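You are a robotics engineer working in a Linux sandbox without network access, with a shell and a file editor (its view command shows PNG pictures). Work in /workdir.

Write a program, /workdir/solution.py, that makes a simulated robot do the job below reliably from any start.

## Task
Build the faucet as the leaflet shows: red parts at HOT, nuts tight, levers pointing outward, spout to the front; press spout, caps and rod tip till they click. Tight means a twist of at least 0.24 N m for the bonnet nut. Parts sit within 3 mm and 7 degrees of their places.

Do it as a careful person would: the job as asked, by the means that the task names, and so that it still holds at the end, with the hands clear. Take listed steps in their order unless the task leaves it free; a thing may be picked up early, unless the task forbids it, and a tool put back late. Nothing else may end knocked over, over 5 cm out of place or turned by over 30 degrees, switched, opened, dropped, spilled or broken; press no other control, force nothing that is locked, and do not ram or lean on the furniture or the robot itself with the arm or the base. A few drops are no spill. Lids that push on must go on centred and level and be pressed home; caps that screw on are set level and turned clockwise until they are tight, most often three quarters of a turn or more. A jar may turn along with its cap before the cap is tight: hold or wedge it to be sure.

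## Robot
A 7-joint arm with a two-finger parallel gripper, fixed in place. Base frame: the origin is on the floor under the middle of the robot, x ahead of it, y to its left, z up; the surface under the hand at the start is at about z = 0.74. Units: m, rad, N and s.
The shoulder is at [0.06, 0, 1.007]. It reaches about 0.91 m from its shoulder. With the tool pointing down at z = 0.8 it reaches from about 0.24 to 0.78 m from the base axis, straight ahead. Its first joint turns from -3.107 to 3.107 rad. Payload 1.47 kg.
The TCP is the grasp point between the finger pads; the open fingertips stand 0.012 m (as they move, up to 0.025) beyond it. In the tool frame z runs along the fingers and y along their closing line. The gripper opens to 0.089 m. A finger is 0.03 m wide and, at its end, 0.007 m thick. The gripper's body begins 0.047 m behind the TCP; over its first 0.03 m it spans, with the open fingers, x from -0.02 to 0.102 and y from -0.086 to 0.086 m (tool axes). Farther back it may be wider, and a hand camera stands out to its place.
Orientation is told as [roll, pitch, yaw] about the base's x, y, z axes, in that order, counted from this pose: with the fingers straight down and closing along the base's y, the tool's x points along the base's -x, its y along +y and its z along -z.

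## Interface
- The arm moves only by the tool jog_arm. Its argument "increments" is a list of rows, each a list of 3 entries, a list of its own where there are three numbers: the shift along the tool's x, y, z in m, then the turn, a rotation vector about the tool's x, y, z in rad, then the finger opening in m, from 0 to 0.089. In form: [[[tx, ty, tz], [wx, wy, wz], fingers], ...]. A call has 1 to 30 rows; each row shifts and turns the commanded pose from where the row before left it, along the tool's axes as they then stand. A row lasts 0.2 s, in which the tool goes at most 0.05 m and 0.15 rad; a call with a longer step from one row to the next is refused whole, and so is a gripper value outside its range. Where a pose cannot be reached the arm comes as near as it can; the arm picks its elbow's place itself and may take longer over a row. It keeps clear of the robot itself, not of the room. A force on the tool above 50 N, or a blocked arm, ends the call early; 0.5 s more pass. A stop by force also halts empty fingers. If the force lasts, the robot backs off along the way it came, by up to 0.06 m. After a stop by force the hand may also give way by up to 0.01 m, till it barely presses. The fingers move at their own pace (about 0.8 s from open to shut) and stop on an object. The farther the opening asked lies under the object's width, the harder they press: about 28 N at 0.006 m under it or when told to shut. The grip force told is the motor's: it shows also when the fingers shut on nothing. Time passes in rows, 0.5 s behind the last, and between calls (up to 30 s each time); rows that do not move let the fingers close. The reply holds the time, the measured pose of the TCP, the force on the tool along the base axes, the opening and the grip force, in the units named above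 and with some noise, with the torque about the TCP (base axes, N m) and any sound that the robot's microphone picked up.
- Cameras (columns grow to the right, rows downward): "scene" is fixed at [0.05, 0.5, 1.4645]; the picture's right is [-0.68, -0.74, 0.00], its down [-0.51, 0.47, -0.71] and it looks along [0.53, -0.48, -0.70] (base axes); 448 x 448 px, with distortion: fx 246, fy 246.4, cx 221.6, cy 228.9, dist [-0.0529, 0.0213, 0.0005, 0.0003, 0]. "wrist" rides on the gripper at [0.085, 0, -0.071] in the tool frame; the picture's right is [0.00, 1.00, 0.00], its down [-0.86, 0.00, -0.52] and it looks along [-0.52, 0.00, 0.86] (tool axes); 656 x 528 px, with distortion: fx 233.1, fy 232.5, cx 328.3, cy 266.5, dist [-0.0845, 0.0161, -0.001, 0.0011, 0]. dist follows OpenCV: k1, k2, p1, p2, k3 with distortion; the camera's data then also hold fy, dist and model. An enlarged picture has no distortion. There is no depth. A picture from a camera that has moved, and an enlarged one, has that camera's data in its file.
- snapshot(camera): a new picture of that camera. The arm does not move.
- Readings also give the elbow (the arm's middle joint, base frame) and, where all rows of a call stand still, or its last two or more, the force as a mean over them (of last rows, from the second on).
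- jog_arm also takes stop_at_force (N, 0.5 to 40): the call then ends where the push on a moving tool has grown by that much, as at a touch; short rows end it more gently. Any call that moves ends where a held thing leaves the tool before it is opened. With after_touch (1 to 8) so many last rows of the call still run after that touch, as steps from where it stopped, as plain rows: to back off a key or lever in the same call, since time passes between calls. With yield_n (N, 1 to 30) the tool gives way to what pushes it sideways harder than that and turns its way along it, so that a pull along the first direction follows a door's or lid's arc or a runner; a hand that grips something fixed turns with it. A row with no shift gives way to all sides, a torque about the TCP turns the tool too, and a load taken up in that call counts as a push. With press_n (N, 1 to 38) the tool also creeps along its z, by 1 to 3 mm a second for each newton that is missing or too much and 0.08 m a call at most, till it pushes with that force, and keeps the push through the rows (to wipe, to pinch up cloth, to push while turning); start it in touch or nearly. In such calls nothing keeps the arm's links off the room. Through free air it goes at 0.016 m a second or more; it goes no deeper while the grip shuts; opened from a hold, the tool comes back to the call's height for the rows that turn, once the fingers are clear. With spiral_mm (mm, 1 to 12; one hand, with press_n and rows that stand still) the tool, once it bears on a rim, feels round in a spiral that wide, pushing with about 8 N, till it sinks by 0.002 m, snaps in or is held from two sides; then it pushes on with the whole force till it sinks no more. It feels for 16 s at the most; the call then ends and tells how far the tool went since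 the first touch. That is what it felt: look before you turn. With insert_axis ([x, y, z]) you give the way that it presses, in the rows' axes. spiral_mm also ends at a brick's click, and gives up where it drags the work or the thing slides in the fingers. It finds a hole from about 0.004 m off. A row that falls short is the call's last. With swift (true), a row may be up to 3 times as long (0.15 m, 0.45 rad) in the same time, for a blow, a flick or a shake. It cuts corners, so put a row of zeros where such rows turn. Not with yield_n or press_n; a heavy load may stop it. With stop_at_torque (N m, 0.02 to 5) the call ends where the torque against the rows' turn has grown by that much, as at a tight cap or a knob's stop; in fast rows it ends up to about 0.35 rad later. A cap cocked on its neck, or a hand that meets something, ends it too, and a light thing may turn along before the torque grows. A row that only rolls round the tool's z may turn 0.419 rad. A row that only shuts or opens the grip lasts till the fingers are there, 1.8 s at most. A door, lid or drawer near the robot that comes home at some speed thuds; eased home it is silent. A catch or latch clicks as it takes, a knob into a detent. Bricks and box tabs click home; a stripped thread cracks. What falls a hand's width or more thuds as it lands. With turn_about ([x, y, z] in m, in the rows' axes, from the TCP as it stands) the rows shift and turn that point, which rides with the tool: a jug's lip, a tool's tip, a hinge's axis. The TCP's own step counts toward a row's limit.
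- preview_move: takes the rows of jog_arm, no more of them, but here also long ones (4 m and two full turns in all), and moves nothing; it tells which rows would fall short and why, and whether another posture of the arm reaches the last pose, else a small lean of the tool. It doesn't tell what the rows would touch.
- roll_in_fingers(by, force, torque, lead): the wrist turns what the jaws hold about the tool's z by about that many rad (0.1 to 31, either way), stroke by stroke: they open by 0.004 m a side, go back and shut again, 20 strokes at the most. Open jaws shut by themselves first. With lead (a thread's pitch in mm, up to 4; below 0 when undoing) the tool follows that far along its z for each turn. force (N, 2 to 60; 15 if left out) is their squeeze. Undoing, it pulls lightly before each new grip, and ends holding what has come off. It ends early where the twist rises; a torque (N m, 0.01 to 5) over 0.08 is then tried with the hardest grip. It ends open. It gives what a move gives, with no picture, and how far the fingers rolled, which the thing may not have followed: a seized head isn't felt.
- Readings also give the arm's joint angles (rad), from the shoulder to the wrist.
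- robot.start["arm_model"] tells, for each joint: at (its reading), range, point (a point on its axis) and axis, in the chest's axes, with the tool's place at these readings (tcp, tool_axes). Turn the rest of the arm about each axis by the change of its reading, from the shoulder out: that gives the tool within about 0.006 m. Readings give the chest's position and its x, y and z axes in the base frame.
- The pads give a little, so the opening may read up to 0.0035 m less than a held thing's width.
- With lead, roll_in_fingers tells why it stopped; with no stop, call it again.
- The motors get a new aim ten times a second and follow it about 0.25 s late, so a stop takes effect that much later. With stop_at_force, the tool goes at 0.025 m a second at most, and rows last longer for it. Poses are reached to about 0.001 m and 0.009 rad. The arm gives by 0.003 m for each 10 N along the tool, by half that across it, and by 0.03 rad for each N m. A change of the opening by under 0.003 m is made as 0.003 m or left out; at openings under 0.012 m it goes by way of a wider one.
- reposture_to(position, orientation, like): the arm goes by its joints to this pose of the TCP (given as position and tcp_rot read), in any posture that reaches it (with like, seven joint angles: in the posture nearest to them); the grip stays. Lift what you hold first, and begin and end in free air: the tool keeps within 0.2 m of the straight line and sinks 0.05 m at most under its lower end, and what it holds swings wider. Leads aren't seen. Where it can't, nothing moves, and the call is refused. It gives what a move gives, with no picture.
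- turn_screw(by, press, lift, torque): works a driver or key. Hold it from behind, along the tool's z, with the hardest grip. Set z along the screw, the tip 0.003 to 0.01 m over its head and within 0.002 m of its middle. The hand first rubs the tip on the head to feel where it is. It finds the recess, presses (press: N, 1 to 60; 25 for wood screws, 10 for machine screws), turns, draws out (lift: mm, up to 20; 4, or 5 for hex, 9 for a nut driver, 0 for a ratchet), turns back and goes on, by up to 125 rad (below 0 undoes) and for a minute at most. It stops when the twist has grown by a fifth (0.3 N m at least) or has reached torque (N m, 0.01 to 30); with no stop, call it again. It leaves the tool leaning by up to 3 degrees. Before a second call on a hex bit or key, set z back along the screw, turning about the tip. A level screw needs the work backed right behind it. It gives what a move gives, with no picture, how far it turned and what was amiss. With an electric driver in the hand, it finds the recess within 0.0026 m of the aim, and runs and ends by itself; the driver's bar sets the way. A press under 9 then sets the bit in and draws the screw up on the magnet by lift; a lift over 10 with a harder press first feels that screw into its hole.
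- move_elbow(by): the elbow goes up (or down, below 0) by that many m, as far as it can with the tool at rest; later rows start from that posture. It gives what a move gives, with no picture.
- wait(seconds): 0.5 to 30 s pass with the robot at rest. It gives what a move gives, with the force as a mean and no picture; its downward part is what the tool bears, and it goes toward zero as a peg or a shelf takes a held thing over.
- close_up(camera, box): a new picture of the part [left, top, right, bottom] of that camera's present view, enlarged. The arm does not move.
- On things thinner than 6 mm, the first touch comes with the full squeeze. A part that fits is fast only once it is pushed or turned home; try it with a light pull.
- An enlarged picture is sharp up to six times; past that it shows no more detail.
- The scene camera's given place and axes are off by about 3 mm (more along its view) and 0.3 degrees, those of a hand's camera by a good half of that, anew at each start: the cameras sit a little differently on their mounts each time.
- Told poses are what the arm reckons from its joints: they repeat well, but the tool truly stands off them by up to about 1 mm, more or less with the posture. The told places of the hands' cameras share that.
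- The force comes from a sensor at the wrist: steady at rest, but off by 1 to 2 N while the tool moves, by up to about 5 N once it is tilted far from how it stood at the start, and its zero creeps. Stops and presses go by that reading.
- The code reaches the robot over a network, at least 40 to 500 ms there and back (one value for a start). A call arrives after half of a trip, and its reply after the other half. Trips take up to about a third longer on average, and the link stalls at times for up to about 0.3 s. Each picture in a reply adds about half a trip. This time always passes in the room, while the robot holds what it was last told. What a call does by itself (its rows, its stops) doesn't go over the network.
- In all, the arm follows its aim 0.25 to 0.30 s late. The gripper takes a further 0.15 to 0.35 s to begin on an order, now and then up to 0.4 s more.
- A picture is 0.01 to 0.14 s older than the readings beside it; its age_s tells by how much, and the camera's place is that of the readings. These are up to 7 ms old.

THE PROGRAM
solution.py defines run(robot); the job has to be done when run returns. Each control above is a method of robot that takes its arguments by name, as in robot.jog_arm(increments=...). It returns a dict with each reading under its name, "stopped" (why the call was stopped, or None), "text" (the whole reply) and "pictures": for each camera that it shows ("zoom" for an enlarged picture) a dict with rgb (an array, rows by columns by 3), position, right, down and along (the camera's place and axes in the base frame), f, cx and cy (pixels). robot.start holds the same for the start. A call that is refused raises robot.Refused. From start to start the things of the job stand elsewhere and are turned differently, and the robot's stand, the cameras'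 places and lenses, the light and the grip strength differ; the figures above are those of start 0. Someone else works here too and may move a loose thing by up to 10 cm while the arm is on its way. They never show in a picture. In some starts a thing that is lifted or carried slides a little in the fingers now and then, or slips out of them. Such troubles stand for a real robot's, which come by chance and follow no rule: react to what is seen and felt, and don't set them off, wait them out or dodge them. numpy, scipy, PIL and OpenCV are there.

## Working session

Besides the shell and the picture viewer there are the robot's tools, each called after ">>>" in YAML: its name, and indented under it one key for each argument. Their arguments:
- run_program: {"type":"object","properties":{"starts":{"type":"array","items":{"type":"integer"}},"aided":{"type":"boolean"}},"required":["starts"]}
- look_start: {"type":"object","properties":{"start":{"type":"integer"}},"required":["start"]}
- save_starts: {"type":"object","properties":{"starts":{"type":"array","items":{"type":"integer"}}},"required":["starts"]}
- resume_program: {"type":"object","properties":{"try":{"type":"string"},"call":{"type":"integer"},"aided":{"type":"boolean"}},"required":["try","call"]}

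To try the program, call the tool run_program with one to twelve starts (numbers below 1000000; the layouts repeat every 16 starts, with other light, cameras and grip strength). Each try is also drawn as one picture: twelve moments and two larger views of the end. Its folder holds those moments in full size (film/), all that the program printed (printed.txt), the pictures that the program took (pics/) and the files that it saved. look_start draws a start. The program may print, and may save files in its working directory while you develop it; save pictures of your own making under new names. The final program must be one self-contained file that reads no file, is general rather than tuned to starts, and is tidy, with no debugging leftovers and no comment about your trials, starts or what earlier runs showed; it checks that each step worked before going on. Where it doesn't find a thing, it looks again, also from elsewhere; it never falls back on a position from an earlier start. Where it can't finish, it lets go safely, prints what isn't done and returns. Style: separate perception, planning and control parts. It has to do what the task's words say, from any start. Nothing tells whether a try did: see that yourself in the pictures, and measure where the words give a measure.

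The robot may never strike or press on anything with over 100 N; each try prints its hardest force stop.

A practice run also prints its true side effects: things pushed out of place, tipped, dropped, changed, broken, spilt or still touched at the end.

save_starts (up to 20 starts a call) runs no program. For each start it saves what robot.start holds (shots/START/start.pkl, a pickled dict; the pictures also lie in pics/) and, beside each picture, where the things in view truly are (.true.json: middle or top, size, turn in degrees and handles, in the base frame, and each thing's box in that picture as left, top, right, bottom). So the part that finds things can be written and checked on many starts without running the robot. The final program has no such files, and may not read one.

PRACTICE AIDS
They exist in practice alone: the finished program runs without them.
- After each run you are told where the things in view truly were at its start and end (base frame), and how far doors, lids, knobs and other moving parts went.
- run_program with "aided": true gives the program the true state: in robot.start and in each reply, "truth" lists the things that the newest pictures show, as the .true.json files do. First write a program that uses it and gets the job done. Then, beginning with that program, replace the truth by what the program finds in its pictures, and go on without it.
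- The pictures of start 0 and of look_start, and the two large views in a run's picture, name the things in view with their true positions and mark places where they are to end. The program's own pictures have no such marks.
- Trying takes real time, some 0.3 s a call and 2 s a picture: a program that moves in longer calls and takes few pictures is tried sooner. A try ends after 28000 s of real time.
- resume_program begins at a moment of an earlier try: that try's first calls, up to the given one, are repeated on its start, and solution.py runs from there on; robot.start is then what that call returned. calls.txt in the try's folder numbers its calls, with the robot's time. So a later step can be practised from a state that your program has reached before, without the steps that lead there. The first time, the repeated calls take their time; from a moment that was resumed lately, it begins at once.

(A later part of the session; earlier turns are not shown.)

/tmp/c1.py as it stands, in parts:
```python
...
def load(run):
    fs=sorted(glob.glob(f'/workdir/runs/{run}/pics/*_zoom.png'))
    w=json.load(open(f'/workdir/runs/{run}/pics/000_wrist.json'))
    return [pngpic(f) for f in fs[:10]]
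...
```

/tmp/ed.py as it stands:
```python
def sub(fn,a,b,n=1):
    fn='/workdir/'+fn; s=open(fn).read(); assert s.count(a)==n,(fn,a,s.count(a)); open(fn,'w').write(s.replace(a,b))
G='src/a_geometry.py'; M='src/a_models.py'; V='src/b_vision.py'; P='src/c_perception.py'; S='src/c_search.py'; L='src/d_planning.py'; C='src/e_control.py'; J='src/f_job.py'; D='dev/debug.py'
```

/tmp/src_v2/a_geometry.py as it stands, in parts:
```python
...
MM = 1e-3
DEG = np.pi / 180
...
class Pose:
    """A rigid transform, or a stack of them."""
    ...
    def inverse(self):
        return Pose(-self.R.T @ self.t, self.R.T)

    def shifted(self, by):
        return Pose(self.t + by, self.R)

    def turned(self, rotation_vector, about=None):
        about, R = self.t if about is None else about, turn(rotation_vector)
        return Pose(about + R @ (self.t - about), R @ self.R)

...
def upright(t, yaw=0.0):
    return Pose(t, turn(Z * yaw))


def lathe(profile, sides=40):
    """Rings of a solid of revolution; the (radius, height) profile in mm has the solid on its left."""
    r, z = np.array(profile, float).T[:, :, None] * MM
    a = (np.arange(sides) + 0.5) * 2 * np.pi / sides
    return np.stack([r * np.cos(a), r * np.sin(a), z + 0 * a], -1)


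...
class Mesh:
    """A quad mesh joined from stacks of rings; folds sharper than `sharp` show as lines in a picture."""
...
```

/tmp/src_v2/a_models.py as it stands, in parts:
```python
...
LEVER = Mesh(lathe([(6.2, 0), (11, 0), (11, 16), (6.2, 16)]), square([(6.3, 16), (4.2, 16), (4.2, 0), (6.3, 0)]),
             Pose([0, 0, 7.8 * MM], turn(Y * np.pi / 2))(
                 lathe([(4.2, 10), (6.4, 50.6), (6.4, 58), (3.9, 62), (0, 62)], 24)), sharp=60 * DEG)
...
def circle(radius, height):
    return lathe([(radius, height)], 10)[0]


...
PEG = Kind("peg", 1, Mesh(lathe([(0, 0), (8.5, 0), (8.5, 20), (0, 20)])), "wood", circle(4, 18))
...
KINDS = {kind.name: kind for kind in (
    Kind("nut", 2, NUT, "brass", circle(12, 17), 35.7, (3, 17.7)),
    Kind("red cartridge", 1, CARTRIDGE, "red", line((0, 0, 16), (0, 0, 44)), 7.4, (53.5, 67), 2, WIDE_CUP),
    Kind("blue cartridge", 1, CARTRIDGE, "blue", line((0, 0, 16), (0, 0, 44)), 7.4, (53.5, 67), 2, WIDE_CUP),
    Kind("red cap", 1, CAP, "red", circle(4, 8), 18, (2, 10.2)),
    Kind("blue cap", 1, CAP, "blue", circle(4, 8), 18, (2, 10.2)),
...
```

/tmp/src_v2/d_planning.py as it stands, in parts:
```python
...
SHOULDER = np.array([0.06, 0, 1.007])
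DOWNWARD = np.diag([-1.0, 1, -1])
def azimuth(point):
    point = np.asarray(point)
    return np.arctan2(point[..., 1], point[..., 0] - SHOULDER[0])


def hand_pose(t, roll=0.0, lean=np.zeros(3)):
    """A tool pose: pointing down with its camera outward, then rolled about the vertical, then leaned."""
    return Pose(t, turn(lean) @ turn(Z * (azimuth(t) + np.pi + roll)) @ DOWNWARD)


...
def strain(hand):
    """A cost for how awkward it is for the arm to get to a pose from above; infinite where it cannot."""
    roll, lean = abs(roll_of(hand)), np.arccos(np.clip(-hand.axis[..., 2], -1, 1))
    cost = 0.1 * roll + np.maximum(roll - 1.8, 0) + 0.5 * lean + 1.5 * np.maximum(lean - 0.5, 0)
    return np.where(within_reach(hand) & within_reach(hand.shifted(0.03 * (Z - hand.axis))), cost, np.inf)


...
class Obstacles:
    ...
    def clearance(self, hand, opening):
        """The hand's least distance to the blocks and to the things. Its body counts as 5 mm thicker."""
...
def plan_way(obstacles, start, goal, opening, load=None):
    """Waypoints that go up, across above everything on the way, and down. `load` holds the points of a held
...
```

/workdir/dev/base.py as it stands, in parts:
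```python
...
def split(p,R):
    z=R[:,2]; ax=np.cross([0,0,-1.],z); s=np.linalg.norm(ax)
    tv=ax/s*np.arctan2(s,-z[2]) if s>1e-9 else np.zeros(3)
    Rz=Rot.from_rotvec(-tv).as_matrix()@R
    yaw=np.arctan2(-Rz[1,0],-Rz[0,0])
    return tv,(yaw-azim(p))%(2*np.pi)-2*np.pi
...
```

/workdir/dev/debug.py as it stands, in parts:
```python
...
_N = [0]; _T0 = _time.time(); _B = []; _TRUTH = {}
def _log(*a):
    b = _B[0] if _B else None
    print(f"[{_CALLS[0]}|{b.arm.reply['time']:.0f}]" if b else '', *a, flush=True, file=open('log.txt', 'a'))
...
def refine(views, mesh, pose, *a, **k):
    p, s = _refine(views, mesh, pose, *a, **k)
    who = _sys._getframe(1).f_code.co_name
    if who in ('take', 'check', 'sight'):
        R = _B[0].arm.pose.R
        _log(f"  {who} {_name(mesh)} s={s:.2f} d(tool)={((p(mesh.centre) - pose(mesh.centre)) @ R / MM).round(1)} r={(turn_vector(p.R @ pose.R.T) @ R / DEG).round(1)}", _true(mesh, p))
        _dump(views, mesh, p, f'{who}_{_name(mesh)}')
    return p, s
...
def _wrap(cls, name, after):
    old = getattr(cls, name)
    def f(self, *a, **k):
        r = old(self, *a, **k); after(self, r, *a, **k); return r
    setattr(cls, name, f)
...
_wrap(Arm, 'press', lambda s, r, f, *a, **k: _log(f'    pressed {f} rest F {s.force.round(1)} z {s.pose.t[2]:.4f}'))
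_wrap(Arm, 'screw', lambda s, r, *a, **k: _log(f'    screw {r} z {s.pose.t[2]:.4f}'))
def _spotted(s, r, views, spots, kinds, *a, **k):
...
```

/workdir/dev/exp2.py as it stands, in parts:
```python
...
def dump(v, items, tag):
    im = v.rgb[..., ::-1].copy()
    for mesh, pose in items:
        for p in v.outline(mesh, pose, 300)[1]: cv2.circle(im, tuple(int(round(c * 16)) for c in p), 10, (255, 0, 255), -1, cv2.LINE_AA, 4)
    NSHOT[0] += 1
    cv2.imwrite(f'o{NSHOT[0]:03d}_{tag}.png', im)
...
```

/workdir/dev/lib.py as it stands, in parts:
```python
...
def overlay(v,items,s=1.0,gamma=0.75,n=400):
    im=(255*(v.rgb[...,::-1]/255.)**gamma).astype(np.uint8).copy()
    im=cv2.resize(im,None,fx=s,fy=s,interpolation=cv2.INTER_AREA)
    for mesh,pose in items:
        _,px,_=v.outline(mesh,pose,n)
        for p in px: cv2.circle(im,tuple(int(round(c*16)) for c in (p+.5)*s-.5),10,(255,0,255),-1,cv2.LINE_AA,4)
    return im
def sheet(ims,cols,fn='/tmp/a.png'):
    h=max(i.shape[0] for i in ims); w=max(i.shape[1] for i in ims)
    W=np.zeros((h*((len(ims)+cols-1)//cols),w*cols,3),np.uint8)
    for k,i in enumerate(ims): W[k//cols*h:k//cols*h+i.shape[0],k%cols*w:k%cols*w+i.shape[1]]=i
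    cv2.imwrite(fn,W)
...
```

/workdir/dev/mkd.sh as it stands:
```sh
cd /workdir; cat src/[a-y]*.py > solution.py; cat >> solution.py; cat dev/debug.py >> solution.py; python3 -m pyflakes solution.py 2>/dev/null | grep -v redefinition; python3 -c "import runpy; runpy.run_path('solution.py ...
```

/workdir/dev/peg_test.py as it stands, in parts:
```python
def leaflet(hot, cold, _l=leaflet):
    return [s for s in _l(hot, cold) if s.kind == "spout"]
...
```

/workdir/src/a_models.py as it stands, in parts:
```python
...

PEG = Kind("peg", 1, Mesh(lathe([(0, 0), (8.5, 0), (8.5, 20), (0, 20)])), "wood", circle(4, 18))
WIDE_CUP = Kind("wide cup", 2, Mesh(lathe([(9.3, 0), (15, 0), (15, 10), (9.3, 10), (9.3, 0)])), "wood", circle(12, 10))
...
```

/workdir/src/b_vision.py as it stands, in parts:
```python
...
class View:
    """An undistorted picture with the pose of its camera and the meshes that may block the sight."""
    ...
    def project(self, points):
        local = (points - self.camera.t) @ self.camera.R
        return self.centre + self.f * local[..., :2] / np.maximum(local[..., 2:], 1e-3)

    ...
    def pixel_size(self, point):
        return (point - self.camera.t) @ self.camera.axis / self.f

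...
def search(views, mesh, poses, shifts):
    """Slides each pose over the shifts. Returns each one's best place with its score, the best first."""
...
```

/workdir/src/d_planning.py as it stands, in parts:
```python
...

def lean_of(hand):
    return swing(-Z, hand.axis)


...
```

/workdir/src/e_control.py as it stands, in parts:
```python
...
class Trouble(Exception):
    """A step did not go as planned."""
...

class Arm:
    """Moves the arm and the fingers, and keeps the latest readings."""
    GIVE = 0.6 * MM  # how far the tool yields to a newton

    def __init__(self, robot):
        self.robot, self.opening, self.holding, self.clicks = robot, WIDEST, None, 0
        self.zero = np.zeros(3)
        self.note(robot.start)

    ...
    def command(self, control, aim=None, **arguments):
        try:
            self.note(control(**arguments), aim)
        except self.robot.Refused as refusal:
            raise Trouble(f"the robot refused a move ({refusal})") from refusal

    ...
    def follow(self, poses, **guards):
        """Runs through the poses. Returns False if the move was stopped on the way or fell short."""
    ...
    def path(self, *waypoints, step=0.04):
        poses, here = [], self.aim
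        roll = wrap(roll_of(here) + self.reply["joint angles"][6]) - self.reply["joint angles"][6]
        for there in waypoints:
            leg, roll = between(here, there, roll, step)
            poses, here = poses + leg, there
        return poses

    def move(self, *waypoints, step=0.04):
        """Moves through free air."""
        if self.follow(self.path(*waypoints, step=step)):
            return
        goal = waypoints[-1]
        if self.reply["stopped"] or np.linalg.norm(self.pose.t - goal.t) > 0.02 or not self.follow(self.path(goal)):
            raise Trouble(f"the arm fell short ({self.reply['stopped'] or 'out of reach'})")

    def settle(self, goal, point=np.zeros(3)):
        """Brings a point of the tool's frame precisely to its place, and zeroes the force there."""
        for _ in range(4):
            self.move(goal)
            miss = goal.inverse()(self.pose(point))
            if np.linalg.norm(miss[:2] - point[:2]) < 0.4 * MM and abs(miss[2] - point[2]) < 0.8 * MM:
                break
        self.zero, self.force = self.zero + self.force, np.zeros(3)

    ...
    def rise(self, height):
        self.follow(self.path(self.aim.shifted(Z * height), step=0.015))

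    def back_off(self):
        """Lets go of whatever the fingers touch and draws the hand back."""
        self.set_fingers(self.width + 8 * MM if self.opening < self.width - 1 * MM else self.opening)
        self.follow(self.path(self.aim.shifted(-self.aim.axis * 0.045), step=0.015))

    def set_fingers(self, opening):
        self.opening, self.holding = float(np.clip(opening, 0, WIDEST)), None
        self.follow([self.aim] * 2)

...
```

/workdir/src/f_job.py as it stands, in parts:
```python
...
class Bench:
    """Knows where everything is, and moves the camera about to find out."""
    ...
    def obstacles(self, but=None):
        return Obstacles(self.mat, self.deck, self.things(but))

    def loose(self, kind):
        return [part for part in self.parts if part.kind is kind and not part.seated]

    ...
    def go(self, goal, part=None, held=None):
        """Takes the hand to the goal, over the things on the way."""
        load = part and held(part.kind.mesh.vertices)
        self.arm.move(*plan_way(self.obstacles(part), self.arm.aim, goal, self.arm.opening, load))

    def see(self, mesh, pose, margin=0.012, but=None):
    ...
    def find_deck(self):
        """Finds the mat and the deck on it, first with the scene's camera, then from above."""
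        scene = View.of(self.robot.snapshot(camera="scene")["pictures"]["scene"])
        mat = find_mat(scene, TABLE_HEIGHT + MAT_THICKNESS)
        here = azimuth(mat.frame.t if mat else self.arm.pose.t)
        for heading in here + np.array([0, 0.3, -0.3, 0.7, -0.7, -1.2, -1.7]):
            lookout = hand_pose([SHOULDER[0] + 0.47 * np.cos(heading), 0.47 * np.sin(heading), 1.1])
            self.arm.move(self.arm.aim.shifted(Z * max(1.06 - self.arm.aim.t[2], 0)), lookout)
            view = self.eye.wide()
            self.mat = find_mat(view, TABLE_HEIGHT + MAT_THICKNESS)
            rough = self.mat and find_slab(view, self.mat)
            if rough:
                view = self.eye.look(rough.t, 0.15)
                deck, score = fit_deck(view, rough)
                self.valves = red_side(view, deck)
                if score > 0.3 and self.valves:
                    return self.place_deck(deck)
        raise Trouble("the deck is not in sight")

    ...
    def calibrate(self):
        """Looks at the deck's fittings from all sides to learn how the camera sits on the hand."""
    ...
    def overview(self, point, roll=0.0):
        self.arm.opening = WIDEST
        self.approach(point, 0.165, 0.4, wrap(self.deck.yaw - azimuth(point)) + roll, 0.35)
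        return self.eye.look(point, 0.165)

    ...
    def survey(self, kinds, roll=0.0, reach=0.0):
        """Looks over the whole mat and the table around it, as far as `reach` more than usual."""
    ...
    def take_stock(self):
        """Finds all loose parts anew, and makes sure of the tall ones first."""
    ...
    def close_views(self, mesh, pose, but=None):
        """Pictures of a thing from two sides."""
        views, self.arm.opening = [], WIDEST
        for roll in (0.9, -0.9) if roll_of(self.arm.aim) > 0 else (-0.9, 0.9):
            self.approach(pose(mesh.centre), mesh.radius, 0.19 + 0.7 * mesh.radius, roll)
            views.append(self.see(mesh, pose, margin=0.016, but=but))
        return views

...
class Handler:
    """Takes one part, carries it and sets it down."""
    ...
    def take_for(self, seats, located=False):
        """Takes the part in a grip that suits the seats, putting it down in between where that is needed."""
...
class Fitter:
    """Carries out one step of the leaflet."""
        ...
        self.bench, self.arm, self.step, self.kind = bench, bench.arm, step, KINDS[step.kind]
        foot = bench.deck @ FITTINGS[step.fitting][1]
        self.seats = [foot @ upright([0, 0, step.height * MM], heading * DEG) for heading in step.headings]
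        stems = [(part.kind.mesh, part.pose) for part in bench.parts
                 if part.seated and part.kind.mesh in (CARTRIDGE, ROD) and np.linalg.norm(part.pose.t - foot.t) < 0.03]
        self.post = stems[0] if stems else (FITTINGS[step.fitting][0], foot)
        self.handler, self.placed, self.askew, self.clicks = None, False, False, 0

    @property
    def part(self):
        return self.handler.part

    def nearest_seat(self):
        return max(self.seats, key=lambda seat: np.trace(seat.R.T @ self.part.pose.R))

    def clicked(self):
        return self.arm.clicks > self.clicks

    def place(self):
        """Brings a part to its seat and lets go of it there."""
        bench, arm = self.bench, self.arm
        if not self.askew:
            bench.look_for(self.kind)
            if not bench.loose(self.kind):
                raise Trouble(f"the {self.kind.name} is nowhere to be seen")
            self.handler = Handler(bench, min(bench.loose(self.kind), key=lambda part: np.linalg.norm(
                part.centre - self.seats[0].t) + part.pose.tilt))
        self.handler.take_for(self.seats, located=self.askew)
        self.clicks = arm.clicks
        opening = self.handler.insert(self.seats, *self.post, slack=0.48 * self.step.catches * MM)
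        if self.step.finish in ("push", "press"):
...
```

```bash
cd /workdir; cat > /tmp/sc.py <<'E'
import re,glob,collections,sys,numpy as np
S=collections.defaultdict(lambda:([],[]))
for f in sorted(glob.glob('/workdir/runs/*/log.txt')):
    if int(f.split('/')[-2][:3])<int(sys.argv[1]): continue
    for l in open(f):
        m=re.search(r'\]\s+(locate|take|in_hand|check|on_post) ([a-z ]+?) s=([\d.]+).*err \[([^\]]*)\] tilt (\d+)',l)
        if m:
            e=np.linalg.norm([float(x) for x in m.group(4).split()]); k=m.group(2).split()[-1]
            S[m.group(1),k][int(e>(9 if k in('spout','lever') else 4))].append(float(m.group(3)))
for k,(g,b) in sorted(S.items()): print(*k,len(g),np.sort(g)[:5],'| bad',len(b),np.sort(b)[::-1][:5])
E
python3 /tmp/sc.py 21; grep -h "locate \(peg\|wide\|tall\)" runs/02*/log.txt | cut -c1-120 | awk 'NR%4==0' | head -20
```

```text
check bell 23 [0.64 0.69 0.7  0.7  0.72] | bad 0 []
check cap 22 [0.74 0.75 0.75 0.78 0.79] | bad 0 []
check cartridge 24 [0.6  0.63 0.63 0.64 0.66] | bad 0 []
check lever 22 [0.67 0.67 0.69 0.71 0.72] | bad 0 []
check nut 24 [0.7  0.71 0.72 0.75 0.75] | bad 0 []
check ring 36 [0.69 0.7  0.71 0.72 0.72] | bad 0 []
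check rod 11 [0.65 0.7  0.73 0.73 0.75] | bad 0 []
check spout 6 [0.67 0.7  0.71 0.72 0.73] | bad 0 []
check tip 10 [0.8  0.81 0.82 0.84 0.84] | bad 0 []
in_hand bell 24 [0.71 0.74 0.74 0.75 0.75] | bad 0 []
in_hand cap 23 [0.58 0.58 0.6  0.64 0.66] | bad 0 []
in_hand cartridge 26 [0.56 0.57 0.58 0.59 0.6 ] | bad 0 []
in_hand lever 22 [0.63 0.64 0.67 0.67 0.68] | bad 0 []
in_hand nut 24 [0.66 0.67 0.68 0.69 0.69] | bad 0 []
in_hand ring 36 [0.69 0.7  0.71 0.73 0.73] | bad 0 []
in_hand rod 10 [0.52 0.62 0.63 0.64 0.66] | bad 0 []
in_hand spout 29 [0.65 0.72 0.72 0.72 0.72] | bad 1 [0.25]
in_hand tip 10 [0.54 0.58 0.6  0.62 0.62] | bad 0 []
locate bell 38 [0.41 0.45 0.48 0.48 0.55] | bad 5 [0.41 0.26 0.25 0.2  0.11]
locate cap 26 [0.52 0.53 0.53 0.55 0.58] | bad 0 []
locate cartridge 25 [0.57 0.6  0.61 0.64 0.66] | bad 0 []
locate lever 22 [0.72 0.72 0.73 0.74 0.74] | bad 0 []
locate nut 24 [0.6  0.64 0.65 0.65 0.66] | bad 0 []
locate ring 38 [0.57 0.67 0.68 0.68 0.71] | bad 0 []
locate rod 11 [0.65 0.7  0.74 0.75 0.75] | bad 6 [0.17 0.16 0.16 0.15 0.15]
locate spout 73 [0.41 0.57 0.57 0.57 0.57] | bad 91 [0.39 0.37 0.36 0.35 0.35]
locate tip 12 [0.55 0.55 0.66 0.67 0.7 ] | bad 0 []
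on_post bell 0 [] | bad 1 [0.3]
on_post rod 0 [] | bad 1 [0.37]
on_post spout 0 [] | bad 5 [0.4  0.4  0.39 0.37 0.36]
on_post tip 0 [] | bad 1 [0.34]
take bell 24 [0.63 0.63 0.66 0.68 0.68] | bad 1 [0.07]
take cap 24 [0.27 0.32 0.54 0.67 0.68] | bad 0 []
take cartridge 24 [0.62 0.65 0.65 0.66 0.67] | bad 0 []
take lever 22 [0.65 0.69 0.7  0.7  0.71] | bad 0 []
take nut 24 [0.6  0.62 0.64 0.65 0.68] | bad 0 []
take ring 36 [0.56 0.58 0.65 0.72 0.74] | bad 2 [0.07 0.07]
take rod 11 [0.62 0.71 0.71 0.73 0.75] | bad 0 []
take spout 31 [0.49 0.63 0.63 0.64 0.64] | bad 0 []
take tip 11 [0.54 0.74 0.78 0.81 0.81] | bad 0 []
[540|1055]   locate peg s=0.53 at [633.2 167.9 750.2] moved [-0.3 -0.2 -0.4] tilt 6.1 yaw 4 
[568|1114]   locate peg s=0.48 at [633.7 165.8 750.6] moved [ 0.1 -0.2  0.5] tilt 4.1 yaw 3 
[598|1176]   locate peg s=0.13 at [641.8 181.4 749. ] moved [-0.   0.2 -0. ] tilt 4.6 yaw -0 
[675|1328]   locate peg s=0.14 at [642.9 180.3 749.5] moved [0.4 0.1 0.4] tilt 0.6 yaw -14 
[525|1059]   locate peg s=0.41 at [633.1  96.8 749.6] moved [-0.1  0.8 -0.4] tilt 1.7 yaw -2 
[552|1120]   locate peg s=0.49 at [631.5  96.3 751.5] moved [ -4.5 -10.6   0.4] tilt 5.4 yaw -2 
[623|1271]   locate peg s=0.49 at [632.6  96.6 750.1] moved [ 0.1 -0.   0.6] tilt 3.9 yaw -9 
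[540|1165]   locate peg s=0.52 at [668.2  60.2 749.3] moved [-0.3 -0.6 -0.1] tilt 3.3 yaw -14 
[566|1212]   locate peg s=0.54 at [668.8  62.1 750.4] moved [0.3 0.6 0.6] tilt 5.8 yaw 6 
[612|1329]   locate peg s=0.55 at [669.3  60.3 750.6] moved [-0.  -0.3  0.5] tilt 5.2 yaw 3 
[525|1094]   locate peg s=0.41 at [633.5  95.3 749.3] moved [ 0.4 -0.4  0.1] tilt 1.3 yaw -5 
[557|1166]   locate peg s=0.55 at [634.5  94.9 750.8] moved [ 0.3 -0.3  0.4] tilt 5.7 yaw -3 
[591|1242]   locate peg s=0.30 at [647.   84.8 750.1] moved [ 0.6  0.2 -0.2] tilt 3.9 yaw -16 
[659|1387]   locate peg s=0.27 at [646.   83.9 750. ] moved [-0.1 -0.1  0.6] tilt 0.7 yaw 1 
[721|1522]   locate peg s=0.55 at [633.6  95.4 750.6] moved [-0.2 -0.  -0.4] tilt 3.3 yaw -3 
[51|108]   locate peg s=0.50 at [633.4 166.8 750.2] moved [ 0.1 -0.1  0.4] tilt 4.3 yaw 0 
```

```bash
cd /workdir; ls runs/025_start{7,9,12}/o*locate_mesh* runs/026*/o*locate_mesh* | head -20; python3 - <<'E'
exec(open('/workdir/dev/lib.py').read())
fs=sorted(glob.glob('/workdir/runs/02[3-6]_start*/o*_locate.pkl'))
ims=[];n=0
for f in fs:
    d=pickle.load(open(f,'rb'))
    if d['kind']!='peg': continue
    vs=[View(rgb,ff,c,Pose(t,R)) for rgb,ff,c,t,R in d['views']]
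    p,s=refine(vs,PEG.mesh,Pose(*d['pose']),[0.003,0.003,0.001,.02,.02,.1])
    if s<0.4: continue
    n+=1
    if n%7==1 and len(ims)<6:
        print(f,s)
        for v in vs:
            c=v.project(p(PEG.mesh.centre)).astype(int); r=int(0.018/v.pixel_size(p.t))
            im=overlay(v,[(PEG.mesh,upright(p.t*[1,1,0]+[0,0,d['mat'][0][2]]))],n=60)
            ims.append(cv2.resize(im[max(c[1]-r,0):c[1]+r,max(c[0]-r,0):c[0]+r],(330,330),interpolation=cv2.INTER_CUBIC))
sheet(ims,3)
E
```

```text
runs/025_start12/o080_locate_mesh.jpg
runs/025_start12/o081_locate_mesh.jpg
runs/025_start12/o088_locate_mesh.jpg
runs/025_start12/o095_locate_mesh.jpg
runs/025_start12/o096_locate_mesh.jpg
runs/025_start12/o097_locate_mesh.jpg
runs/025_start12/o104_locate_mesh.jpg
runs/025_start12/o105_locate_mesh.jpg
runs/025_start12/o106_locate_mesh.jpg
runs/025_start12/o114_locate_mesh.jpg
runs/025_start12/o115_locate_mesh.jpg
runs/025_start12/o116_locate_mesh.jpg
runs/025_start12/o125_locate_mesh.jpg
runs/025_start12/o133_locate_mesh.jpg
runs/025_start12/o134_locate_mesh.jpg
runs/025_start12/o135_locate_mesh.jpg
runs/025_start12/o142_locate_mesh.jpg
runs/025_start12/o143_locate_mesh.jpg
runs/025_start12/o144_locate_mesh.jpg
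runs/025_start7/o081_locate_mesh.jpg
/workdir/runs/023_start9/o022_locate.pkl 0.49374064716502186
/workdir/runs/025_start12/o105_locate.pkl 0.5104727794478341
/workdir/runs/025_start12/o144_locate.pkl 0.45571392094396485
```

View /tmp/a.png

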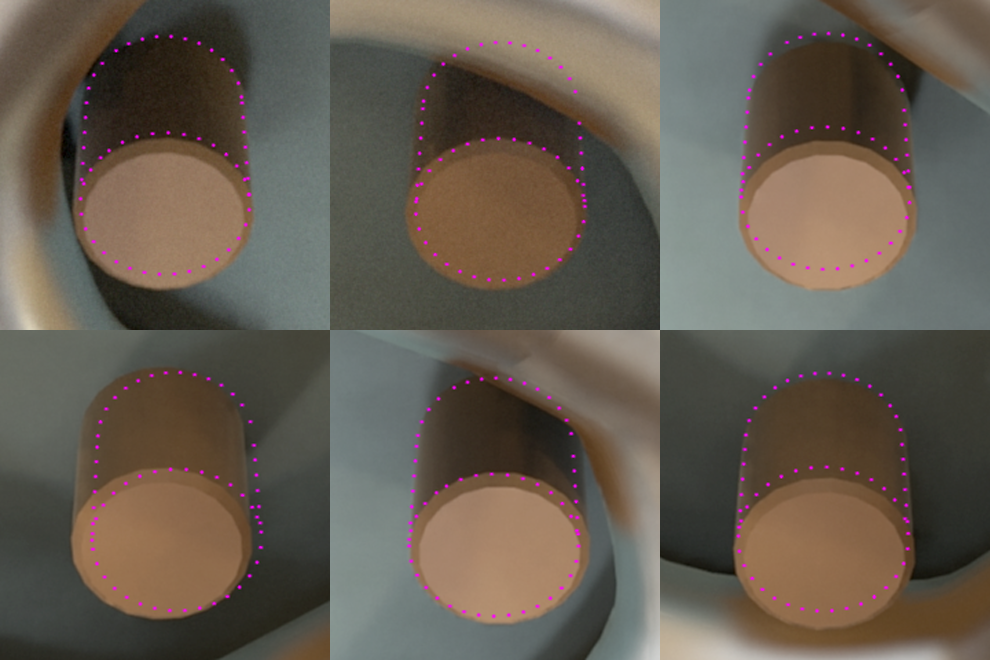

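```bash
cd /workdir; python3 - <<'E'
exec(open('/workdir/dev/lib.py').read())
fs=sorted(glob.glob('/workdir/runs/02[3-6]_start*/o*_locate.pkl')); D=[]
for f in fs:
    d=pickle.load(open(f,'rb'))
    if d['kind']!='peg': continue
    vs=[View(rgb,ff,c,Pose(t,R)) for rgb,ff,c,t,R in d['views']]
    p,s=refine(vs,PEG.mesh,Pose(*d['pose']),[0.003,0.003,0.001,.02,.02,.1])
    if s>0.4: D.append((vs,upright([*p(PEG.mesh.centre)[:2],d['mat'][0][2]])))
    if len(D)>=24: break
D=D[::3]
for r in (8.6,8.9,9.1):
  for h in (21,22,23):
    for c in (0.8,1.2):
        m=Mesh(lathe([(0,0),(r,0),(r,h-c),(r-c,h),(0,h)]))
        print(r,h,c,np.mean([refine(vs,m,p,[.003,.003,0,0,0,0])[1] for vs,p in D]).round(3),end=' | ')
  print()
E
```

```text
8.6 21 0.8 0.367 | 8.6 21 1.2 0.346 | 8.6 22 0.8 0.429 | 8.6 22 1.2 0.383 | 8.6 23 0.8 0.42 | 8.6 23 1.2 0.369 | 
8.9 21 0.8 0.478 | 8.9 21 1.2 0.414 | 8.9 22 0.8 0.638 | 8.9 22 1.2 0.555 | 8.9 23 0.8 0.46 | 8.9 23 1.2 0.489 | 
9.1 21 0.8 0.456 | 9.1 21 1.2 0.451 | 9.1 22 0.8 0.56 | 9.1 22 1.2 0.601 | 9.1 23 0.8 0.408 | 9.1 23 1.2 0.466 | 
```

```bash
cd /workdir; rm -rf /tmp/src_v3; cp -r src /tmp/src_v3; cat /tmp/ed.py - > /tmp/e1.py <<'E'
sub(M,'Mesh(lathe([(0, 0), (8.5, 0), (8.5, 20), (0, 20)])), "wood", circle(4, 18))','Mesh(lathe([(0, 0), (9, 0), (9, 21.1), (8.1, 22), (0, 22)])), "wood", circle(4, 20))')
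sub(L,'''def lean_of(hand):''','''def lookout(heading):
    """A tool pose high over the table."""
    return hand_pose([SHOULDER[0] + 0.47 * np.cos(heading), 0.47 * np.sin(heading), 1.1])


def lean_of(hand):''')
sub(C,'''class Arm:''','''class FellShort(Trouble):
    """The arm did not get to where it was sent."""


class Arm:''')
sub(C,'''raise Trouble(f"the arm fell short (''','''raise FellShort(f"the arm fell short (''')
sub(C,'''    def settle(self''','''    @property
    def wound_up(self):
        """The arm picks its elbow's place itself, and over many moves that may carry a joint to its stop."""
        return abs(self.reply["joint angles"][2]) > 1.4

    def unwind(self):
        """Goes high up and takes a posture with the elbow on top."""
        heading = np.clip(azimuth(self.pose.t), -1.6, 1.6)
        home = lookout(heading)
        self.rise(max(1.0 - self.pose.t[2], 0.01))
        self.follow(self.path(home))
        self.command(self.robot.reposture_to, position=home.t.tolist(), like=[float(heading), 0, 0, 1.8, 0, 1.4, 0],
                     orientation=Rotation.from_matrix(home.R @ DOWNWARD).as_euler("xyz").tolist())

    def settle(self''')
sub(J,'''        load = part and held(part.kind.mesh.vertices)
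        self.arm.move(*plan_way(self.obstacles(part), self.arm.aim, goal, self.arm.opening, load))
''','''        arm, load = self.arm, part and held(part.kind.mesh.vertices)
        if arm.wound_up and not part:
            arm.unwind()
        try:
            arm.move(*plan_way(self.obstacles(part), arm.aim, goal, arm.opening, load))
        except FellShort:
            arm.unwind()
            arm.move(*plan_way(self.obstacles(part), arm.aim, goal, arm.opening, load))
''')
sub(J,'''            lookout = hand_pose([SHOULDER[0] + 0.47 * np.cos(heading), 0.47 * np.sin(heading), 1.1])
            self.arm.move(self.arm.aim.shifted(Z * max(1.06 - self.arm.aim.t[2], 0)), lookout)
''','''            self.arm.move(self.arm.aim.shifted(Z * max(1.06 - self.arm.aim.t[2], 0)), lookout(heading))
''')
sub(D,'''_wrap(Arm, 'screw',''','''_wrap(Arm, 'unwind', lambda s, r: _log('    unwound', np.round(s.reply['joint angles'], 2)))
_wrap(Arm, 'screw',''')
E
python3 /tmp/e1.py
cat > dev/drop_data.py <<'E'
def run(robot):
    b = Bench(robot); arm = b.arm
    b.find_deck(); b.calibrate(); b.take_stock()
    rng = np.random.default_rng(int(abs(b.deck.t[0] + 3 * b.deck.t[1]) * 1000) + int(robot.start['pictures']['scene']['rgb'][100, 100, 0]))
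    steps = [s for s in leaflet(*b.valves)][2:-1]; done = []
    for step in steps:
        f = Fitter(b, step); part = next(p for p in b.loose(f.kind) if p not in done); done.append(part)
        h = Handler(b, part); b.shunned = []
        try:
            h.take_for(f.seats)
            pts = b.obstacles(part).points
            for _ in range(500):
                spot = b.deck([rng.uniform(-0.2, 0.04), rng.uniform(-0.38, 0.38), 0])
                a = rng.uniform(0, 2 * np.pi); lean = rng.choice([50, 60, 68]) * DEG
                goal = hand_pose(spot + Z * rng.uniform(0.05, 0.11), 0, np.zeros(3))
                goal = hand_pose(goal.t, rng.uniform(-2, 2), np.zeros(3))
                goal = goal.turned(goal.R[:, 1 if f.kind.mesh is not LEVER else 0] * lean * rng.choice([1, -1]))
                if np.linalg.norm((pts - spot)[:, :2], axis=1).min() > 0.035 and np.isfinite(strain(goal)) and min(b.obstacles(part).clearance(goal, 0.07)) > 0.01: break
            b.go(goal, part, h.held); arm.set_fingers(arm.width + 0.03); arm.rise(0.05)
            v = b.overview(spot); key = {'rod': 'lift rod', 'tip': 'rod tip'}.get(f.kind.name, f.kind.name.split()[-1])
            T = [t for t in _TRUTH['now'] if key in t['name'] and (f.kind.colour not in ('red', 'blue') or f.kind.colour in t['name'])]
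            if not T: _log('DROP', step, 'not seen'); b.parts.remove(part); continue
            t = min(T, key=lambda t: np.linalg.norm(t['centre'] - spot))
            _log('DROP', step, 'from', round(goal.t[2] - spot[2], 3), 'went', round(np.linalg.norm((t['centre'] - spot)[:2]), 3), 'deck', (b.deck.inverse()(t['centre']) / MM).round(), {k: t[k] for k in t if k not in ('box', 'name')})
            part.pose = Pose(t['centre'] - f.kind.mesh.centre)
            views = b.close_views(f.kind.mesh, part.pose, but=part)
            _N[0] += 1; mat = b.mat
            _pk.dump(dict(views=[(x.rgb, x.f, x.centre, x.camera.t, x.camera.R) for x in views], over=(v.rgb, v.f, v.centre, v.camera.t, v.camera.R), kind=f.kind.name, true=t, deck=(b.deck.t, b.deck.R), mat=(mat.frame.t, mat.frame.R, mat.half, mat.tint, mat.table_tint), truth=_TRUTH['now'], things=[(p.kind.name, p.pose.t, p.pose.R) for p in b.parts if p is not part], spot=spot), open(f'o{_N[0]:03d}_drop.pkl', 'wb'))
        except Trouble as t:
            arm.back_off()
    b.parts = [p for p in b.parts if p.kind.name not in KINDS]
    b.survey([KINDS['spout']])
E
sh dev/mkd.sh < dev/drop_data.py
```

```text
(no output)
```

>>> run_program:
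  starts: [0,1,2,3,11,13]
  aided: true

```text
start 0: the program ran to its end; ended at 539 s after 295 calls; force stops 0; side effects: none; picture: runs/029_start0/film.png
truly, at the start (base frame, m): red cartridge middle [0.595, -0.19, 0.785], turned -90.0 degrees; chrome bell cover middle [0.53, -0.315, 0.771], turned -95.0 degrees; faucet lever middle [0.401, -0.224, 0.757], turned 155.0 degrees; blue cartridge middle [0.595, 0.21, 0.785], turned -90.0 degrees; chrome bell cover middle [0.334, 0.345, 0.771], turned 55.0 degrees; faucet lever middle [0.408, 0.234, 0.757], turned 110.0 degrees; black base ring middle [0.317, 0.262, 0.753], turned -45.0 degrees; black base ring middle [0.417, 0.142, 0.754], turned -137.0 degrees; black base ring middle [0.495, -0.2, 0.754], turned -90.0 degrees; drain lift rod middle [0.5, 0.32, 0.794], turned -90.0 degrees; bonnet nut middle [0.595, -0.265, 0.758], turned -90.0 degrees; red index cap middle [0.466, -0.141, 0.755], turned 157.0 degrees; bonnet nut middle [0.595, 0.285, 0.758], turned -90.0 degrees; blue index cap middle [0.423, 0.393, 0.755], turned -32.0 degrees; faucet spout middle [0.423, -0.33, 0.803], turned -90.0 degrees; brass rod tip middle [0.436, -0.083, 0.757], turned 25.0 degrees
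truly, at the end (base frame, m): red cartridge middle [0.389, -0.145, 0.758], turned -36.0 degrees; chrome bell cover middle [0.328, 0.018, 0.77], turned 49.0 degrees; faucet lever middle [0.45, 0.035, 0.757], turned -49.0 degrees; blue cartridge middle [0.312, -0.08, 0.754], turned 66.0 degrees; chrome bell cover middle [0.498, 0.177, 0.77], turned -125.0 degrees; faucet lever middle [0.408, 0.234, 0.757], turned 110.0 degrees; black base ring middle [0.309, 0.292, 0.751], turned -55.0 degrees; black base ring middle [0.417, 0.142, 0.754], turned -137.0 degrees; black base ring middle [0.495, -0.2, 0.754], turned -90.0 degrees; drain lift rod middle [0.499, -0.082, 0.773], turned 176.0 degrees; bonnet nut middle [0.464, 0.075, 0.758], turned -6.0 degrees; red index cap middle [0.474, -0.104, 0.755], turned -168.0 degrees; bonnet nut middle [0.38, 0.196, 0.758], turned -87.0 degrees; blue index cap middle [0.422, 0.314, 0.755], turned -11.0 degrees; faucet spout middle [0.422, -0.331, 0.802], turned -90.0 degrees; brass rod tip middle [0.54, 0.445, 0.748], turned 25.0 degrees

start 1: the program ran to its end; ended at 776 s after 316 calls; force stops 0; side effects: none; picture: runs/029_start1/film.png
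truly, at the start (base frame, m): red cartridge middle [0.59, 0.322, 0.785], turned -45.0 degrees; chrome bell cover middle [0.693, 0.137, 0.768], turned -143.0 degrees; faucet lever middle [0.477, 0.152, 0.757], turned -45.0 degrees; blue cartridge middle [0.308, 0.605, 0.785], turned -45.0 degrees; chrome bell cover middle [0.048, 0.492, 0.771], turned 65.0 degrees; faucet lever middle [0.138, 0.492, 0.757], turned 135.0 degrees; black base ring middle [0.214, 0.78, 0.75], turned 46.0 degrees; black base ring middle [0.265, 0.565, 0.754], turned -94.0 degrees; black base ring middle [0.436, 0.238, 0.754], turned -136.0 degrees; drain lift rod middle [0.163, 0.615, 0.794], turned -45.0 degrees; bonnet nut middle [0.662, 0.269, 0.758], turned -45.0 degrees; red index cap middle [0.62, 0.343, 0.755], turned 157.0 degrees; bonnet nut middle [0.255, 0.658, 0.758], turned -45.0 degrees; blue index cap middle [0.114, 0.393, 0.746], turned 144.0 degrees; faucet spout middle [0.567, 0.101, 0.803], turned -45.0 degrees; brass rod tip middle [0.354, 0.315, 0.757], turned -39.0 degrees
truly, at the end (base frame, m): red cartridge middle [0.378, 0.195, 0.758], turned -5.0 degrees; faucet lever middle [0.126, 0.641, 0.758], turned 31.0 degrees; blue cartridge middle [0.32, 0.548, 0.772], turned -102.0 degrees; chrome bell cover middle [0.207, 0.429, 0.77], turned 170.0 degrees; faucet lever middle [0.098, 0.517, 0.757], turned -39.0 degrees; black base ring middle [0.372, 0.369, 0.765], turned -29.0 degrees; black base ring middle [0.265, 0.565, 0.754], turned -94.0 degrees; black base ring middle [0.437, 0.239, 0.754], turned -137.0 degrees; drain lift rod middle [0.066, 0.599, 0.753], turned -172.0 degrees; bonnet nut middle [0.17, 0.378, 0.758], turned -41.0 degrees; red index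 cap middle [0.392, 0.155, 0.758], turned -22.0 degrees; bonnet nut middle [0.263, 0.32, 0.758], turned 112.0 degrees; blue index cap middle [0.003, 0.603, 0.746], turned -113.0 degrees; faucet spout middle [0.568, 0.1, 0.802], turned -44.0 degrees; brass rod tip middle [0.418, 0.21, 0.757], turned 130.0 degrees; faucet deck middle [0.414, 0.428, 0.777], turned -45.0 degrees

start 2: the program ran to its end; ended at 713 s after 312 calls; force stops 0; side effects: none; picture: runs/029_start2/film.png
truly, at the start (base frame, m): red cartridge middle [0.661, 0.322, 0.785], turned -45.0 degrees; chrome bell cover middle [0.65, 0.21, 0.771], turned 95.0 degrees; faucet lever middle [0.548, 0.152, 0.757], turned -45.0 degrees; blue cartridge middle [0.378, 0.605, 0.785], turned -45.0 degrees; chrome bell cover middle [0.143, 0.662, 0.768], turned 150.0 degrees; faucet lever middle [0.208, 0.492, 0.757], turned 135.0 degrees; black base ring middle [0.3, 0.541, 0.754], turned -45.0 degrees; black base ring middle [0.307, 0.393, 0.754], turned -45.0 degrees; black base ring middle [0.469, 0.193, 0.754], turned -74.0 degrees; bonnet nut middle [0.714, 0.269, 0.758], turned -45.0 degrees; red index cap middle [0.619, 0.294, 0.755], turned -35.0 degrees; bonnet nut middle [0.313, 0.653, 0.758], turned -24.0 degrees; blue index cap middle [0.355, 0.697, 0.755], turned -169.0 degrees; faucet spout middle [0.638, 0.101, 0.803], turned -45.0 degrees; brass rod tip middle [0.412, 0.325, 0.757], turned 122.0 degrees
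truly, at the end (base frame, m): red cartridge middle [0.103, 0.531, 0.758], turned 98.0 degrees; chrome bell cover middle [0.174, 0.595, 0.772], turned 72.0 degrees; faucet lever middle [0.556, 0.129, 0.757], turned -22.0 degrees; blue cartridge middle [0.438, 0.425, 0.778], turned -54.0 degrees; chrome bell cover middle [0.379, 0.337, 0.77], turned 93.0 degrees; faucet lever middle [0.29, 0.344, 0.757], turned 51.0 degrees; black base ring middle [0.3, 0.541, 0.754], turned -45.0 degrees; black base ring middle [0.337, 0.453, 0.754], turned 67.0 degrees; black base ring middle [0.469, 0.193, 0.754], turned -74.0 degrees; bonnet nut middle [0.571, 0.216, 0.758], turned -43.0 degrees; bonnet nut middle [0.455, 0.298, 0.758], turned 15.0 degrees; faucet spout middle [0.638, 0.1, 0.802], turned -44.0 degrees; brass rod tip middle [0.413, 0.325, 0.757], turned 121.0 degrees; faucet deck middle [0.484, 0.428, 0.777], turned -45.0 degrees; faucet parts board middle [0.442, 0.386, 0.756], turned -45.0 degrees

start 3: the program ran to its end; ended at 626 s after 325 calls; force stops 0; side effects: none; picture: runs/029_start3/film.png
truly, at the start (base frame, m): red cartridge middle [0.696, 0.287, 0.785], turned -45.0 degrees; chrome bell cover middle [0.824, 0.084, 0.762], turned -146.0 degrees; faucet lever middle [0.583, 0.117, 0.757], turned -45.0 degrees; blue cartridge middle [0.413, 0.569, 0.785], turned -45.0 degrees; chrome bell cover middle [0.243, 0.336, 0.769], turned 143.0 degrees; faucet lever middle [0.244, 0.456, 0.757], turned 135.0 degrees; black base ring middle [0.136, 0.467, 0.754], turned -39.0 degrees; black base ring middle [0.327, 0.39, 0.754], turned -78.0 degrees; black base ring middle [0.609, 0.19, 0.754], turned 165.0 degrees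; drain lift rod middle [0.268, 0.58, 0.794], turned -45.0 degrees; bonnet nut middle [0.749, 0.245, 0.758], turned -77.0 degrees; red index cap middle [0.717, 0.334, 0.755], turned -148.0 degrees; bonnet nut middle [0.36, 0.622, 0.758], turned -45.0 degrees; blue index cap middle [0.29, 0.656, 0.755], turned -1.0 degrees; faucet spout middle [0.673, 0.066, 0.803], turned -45.0 degrees; brass rod tip middle [0.46, 0.319, 0.757], turned 135.0 degrees
truly, at the end (base frame, m): red cartridge middle [0.534, 0.206, 0.758], turned -7.0 degrees; chrome bell cover middle [0.474, 0.189, 0.771], turned 14.0 degrees; faucet lever middle [0.591, 0.031, 0.757], turned -60.0 degrees; blue cartridge middle [0.144, 0.529, 0.758], turned -91.0 degrees; chrome bell cover middle [0.177, 0.452, 0.77], turned -90.0 degrees; faucet lever middle [0.416, 0.452, 0.777], turned 106.0 degrees; black base ring middle [0.435, 0.342, 0.754], turned 25.0 degrees; black base ring middle [0.327, 0.39, 0.754], turned -78.0 degrees; black base ring middle [0.609, 0.19, 0.754], turned 165.0 degrees; drain lift rod middle [0.517, 0.114, 0.753], turned -101.0 degrees; bonnet nut middle [0.383, 0.492, 0.763], turned -100.0 degrees; red index cap middle [0.284, 0.558, 0.755], turned -17.0 degrees; bonnet nut middle [0.321, 0.457, 0.758], turned 67.0 degrees; blue index cap middle [0.454, 0.254, 0.758], turned 92.0 degrees; faucet spout middle [0.674, 0.065, 0.802], turned -45.0 degrees; brass rod tip middle [0.24, 0.505, 0.757], turned 82.0 degrees

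start 11: the program ran to its end; ended at 624 s after 303 calls; force stops 0; side effects: none; picture: runs/029_start11/film.png
truly, at the start (base frame, m): red cartridge middle [0.697, 0.286, 0.785], turned -45.0 degrees; chrome bell cover middle [0.808, 0.074, 0.762], turned 33.0 degrees; faucet lever middle [0.583, 0.117, 0.757], turned -45.0 degrees; blue cartridge middle [0.414, 0.569, 0.785], turned -45.0 degrees; chrome bell cover middle [0.276, 0.653, 0.771], turned -64.0 degrees; faucet lever middle [0.244, 0.456, 0.757], turned 135.0 degrees; black base ring middle [0.354, 0.263, 0.754], turned -46.0 degrees; black base ring middle [0.289, 0.36, 0.754], turned 77.0 degrees; black base ring middle [0.633, 0.209, 0.754], turned -45.0 degrees; drain lift rod middle [0.269, 0.58, 0.794], turned -45.0 degrees; bonnet nut middle [0.756, 0.245, 0.758], turned 109.0 degrees; red index cap middle [0.562, 0.223, 0.755], turned -94.0 degrees; bonnet nut middle [0.361, 0.622, 0.758], turned -45.0 degrees; blue index cap middle [0.393, 0.648, 0.755], turned -147.0 degrees; faucet spout middle [0.673, 0.066, 0.803], turned -45.0 degrees; brass rod tip middle [0.511, 0.253, 0.757], turned 92.0 degrees
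truly, at the end (base frame, m): red cartridge middle [0.156, 0.492, 0.758], turned -52.0 degrees; chrome bell cover middle [0.621, 0.115, 0.77], turned -157.0 degrees; faucet lever middle [0.583, 0.116, 0.757], turned -46.0 degrees; blue cartridge middle [0.467, 0.317, 0.758], turned 18.0 degrees; chrome bell cover middle [0.45, 0.234, 0.77], turned 0.0 degrees; faucet lever middle [0.224, 0.57, 0.757], turned -53.0 degrees; black base ring middle [0.354, 0.263, 0.754], turned -46.0 degrees; black base ring middle [0.289, 0.36, 0.754], turned 77.0 degrees; black base ring middle [0.569, 0.142, 0.763], turned -83.0 degrees; drain lift rod middle [0.645, 0.188, 0.753], turned -129.0 degrees; red index cap middle [0.387, 0.441, 0.758], turned -39.0 degrees; bonnet nut middle [0.299, 0.546, 0.758], turned -70.0 degrees; blue index cap middle [0.403, 0.374, 0.755], turned -166.0 degrees; faucet spout middle [0.674, 0.065, 0.802], turned -45.0 degrees; brass rod tip middle [0.277, 0.45, 0.757], turned -36.0 degrees; faucet leaflet middle [0.656, 0.632, 0.873], turned -46.0 degrees

start 13: the program ran to its end; ended at 556 s after 310 calls; force stops 0; side effects: none; picture: runs/029_start13/film.png
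truly, at the start (base frame, m): red cartridge middle [0.595, -0.19, 0.785], turned -90.0 degrees; chrome bell cover middle [0.606, -0.377, 0.771], turned -1.0 degrees; faucet lever middle [0.378, -0.234, 0.757], turned -171.0 degrees; blue cartridge middle [0.595, 0.21, 0.785], turned -90.0 degrees; chrome bell cover middle [0.326, 0.245, 0.771], turned 70.0 degrees; faucet lever middle [0.395, 0.25, 0.757], turned 90.0 degrees; black base ring middle [0.305, 0.337, 0.751], turned -22.0 degrees; black base ring middle [0.364, 0.105, 0.754], turned -70.0 degrees; black base ring middle [0.385, -0.167, 0.754], turned -88.0 degrees; drain lift rod middle [0.5, 0.32, 0.794], turned -90.0 degrees; bonnet nut middle [0.595, -0.265, 0.758], turned -90.0 degrees; red index cap middle [0.623, -0.116, 0.755], turned -180.0 degrees; bonnet nut middle [0.579, 0.278, 0.758], turned -157.0 degrees; blue index cap middle [0.588, 0.399, 0.755], turned -6.0 degrees; faucet spout middle [0.423, -0.33, 0.803], turned -90.0 degrees; brass rod tip middle [0.432, 0.002, 0.757], turned 54.0 degrees
truly, at the end (base frame, m): red cartridge middle [0.368, 0.324, 0.758], turned 54.0 degrees; chrome bell cover middle [0.5, -0.169, 0.771], turned 110.0 degrees; faucet lever middle [0.491, 0.27, 0.758], turned -64.0 degrees; blue cartridge middle [0.411, -0.046, 0.758], turned -179.0 degrees; chrome bell cover middle [0.439, -0.239, 0.77], turned 78.0 degrees; faucet lever middle [0.402, 0.164, 0.758], turned 39.0 degrees; black base ring middle [0.525, -0.248, 0.754], turned -137.0 degrees; black base ring middle [0.364, 0.105, 0.754], turned -70.0 degrees; black base ring middle [0.385, -0.167, 0.754], turned -88.0 degrees; drain lift rod middle [0.418, 0.233, 0.753], turned -142.0 degrees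; bonnet nut middle [0.417, 0.34, 0.758], turned -69.0 degrees; red index cap middle [0.612, -0.144, 0.755], turned 178.0 degrees; bonnet nut middle [0.335, -0.039, 0.758], turned 141.0 degrees; blue index cap middle [0.458, 0.023, 0.755], turned -60.0 degrees; faucet spout middle [0.422, -0.331, 0.802], turned -90.0 degrees; brass rod tip middle [0.432, 0.002, 0.757], turned 54.0 degrees
```

```bash
cd /workdir; grep -h "DROP" runs/029_start0/log.txt | head -2 | cut -c1-400; python3 - <<'E'
import glob,re,pickle,numpy as np,collections
S=collections.defaultdict(list)
for f in sorted(glob.glob('/workdir/runs/029_start*/o*_drop.pkl')):
    d=pickle.load(open(f,'rb')); t=d['true']
    S[d['kind'].split()[-1]].append((t['tilt'],round((t['centre'][2]-0.749)*1000),round(np.linalg.norm((t['centre']-d['spot'])[:2])*100)))
for k,v in S.items(): print(k,sorted(v))
E
grep -h "TROUBLE\|unwound\|not seen" runs/029*/log.txt | cut -c1-170
```

```text
[68|138] DROP red cartridge (left) from 0.071 went 0.013 deck [-156. -155.    9.] {'centre': [0.389, -0.145, 0.758], 'size': [0.026, 0.018, 0.073], 'yaw': -36.0, 'tilt': 90, 'foot_top_z': [0.746, 0.77]}
[88|178] DROP blue cartridge (right) from 0.07 went 0.035 deck [-225.  -80.    6.] {'centre': [0.32, -0.07, 0.755], 'size': [0.026, 0.018, 0.073], 'yaw': 41.0, 'tilt': 84, 'foot_top_z': [0.736, 0.774]}
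cartridge [(63, 24, 2), (84, 6, 3), (90, 9, 0), (90, 9, 0), (90, 9, 0), (90, 9, 0), (90, 9, 0), (90, 9, 0), (90, 9, 1), (90, 9, 1), (90, 9, 2), (90, 29, 2)]
nut [(0, 9, 3), (0, 9, 3), (0, 9, 3), (20, 14, 3), (180, 9, 2), (180, 9, 2), (180, 9, 2), (180, 9, 2), (180, 9, 3), (180, 9, 4)]
bell [(90, 23, 1), (121, 21, 2), (121, 21, 4), (121, 21, 5), (121, 21, 6), (122, 21, 2), (122, 21, 6), (122, 21, 7), (145, 24, 6), (180, 22, 4), (180, 22, 5)]
lever [(0, 8, 5), (1, 8, 4), (2, 8, 2), (2, 8, 5), (2, 28, 2), (90, 9, 1), (90, 9, 5), (90, 9, 6), (178, 8, 1)]
cap [(0, -3, 4), (0, 6, 2), (0, 6, 3), (90, 9, 2), (90, 9, 4), (90, 9, 7), (91, 9, 2), (180, 6, 2), (180, 6, 4), (180, 6, 4), (180, 6, 6)]
rod [(90, 4, 1), (90, 4, 1), (90, 4, 1), (90, 4, 1), (90, 4, 4), (90, 24, 2)]
tip [(90, -1, 8), (90, 8, 3), (90, 8, 4), (90, 8, 12)]
ring [(0, 5, 3), (0, 5, 4), (0, 5, 4), (21, 14, 5), (27, 16, 2)]
[49|106] TROUBLE the ring has moved at [0.303 0.263 0.793] in ['<module>', 'run', 'run', 'take_for', 'take']
[200|366] TROUBLE the hand cannot get at the lever at [0.435 0.226 0.87 ] in ['_run_code', '<module>', 'run', 'run', 'take_for']
[285|527]     unwound [-0.91 -0.02  0.22  1.69  0.    1.48 -0.  ]
[181|460] TROUBLE the bell has moved at [0.706 0.123 0.828] in ['<module>', 'run', 'run', 'take_for', 'take']
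[239|601]     unwound [ 0.78 -0.03 -0.32  1.69 -0.01  1.48  0.01]
[129|271] TROUBLE the part left the fingers at [0.751 0.244 0.806] in ['move', 'follow', 'command', '_note2', 'note']
[137|289] TROUBLE the nut has moved at [0.361 0.621 0.808] in ['<module>', 'run', 'run', 'take_for', 'take']
[162|344]     unwound [ 0.26 -0.02  0.3   1.69  0.01  1.48 -0.  ]
[209|433] TROUBLE the hand cannot get at the lever at [0.606 0.099 0.868] in ['_run_code', '<module>', 'run', 'run', 'take_for']
[144|276]     unwound [ 0.68 -0.02  0.09  1.69  0.    1.48  0.  ]
[209|391]     unwound [ 0.41 -0.02  0.06  1.68  0.    1.48 -0.  ]
[241|445] TROUBLE the red cap has moved at [ 0.623 -0.117  0.805] in ['<module>', 'run', 'run', 'take_for', 'take']
[286|524]     unwound [ 0.58 -0.02 -0.06  1.69  0.    1.48  0.  ]
[296|539] TROUBLE something is in the way at the tip at [0.433 0.002 0.787] in ['<module>', 'run', 'run', 'take_for', 'take']
[298|690] TROUBLE something is in the way at the tip at [0.42  0.317 0.784] in ['<module>', 'run', 'run', 'take_for', 'take']
[202|401] TROUBLE the lever has moved at [0.566 0.135 0.807] in ['<module>', 'run', 'run', 'take_for', 'take']
[241|475]     unwound [ 0.8  -0.02  0.28  1.68  0.01  1.48 -0.  ]
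```

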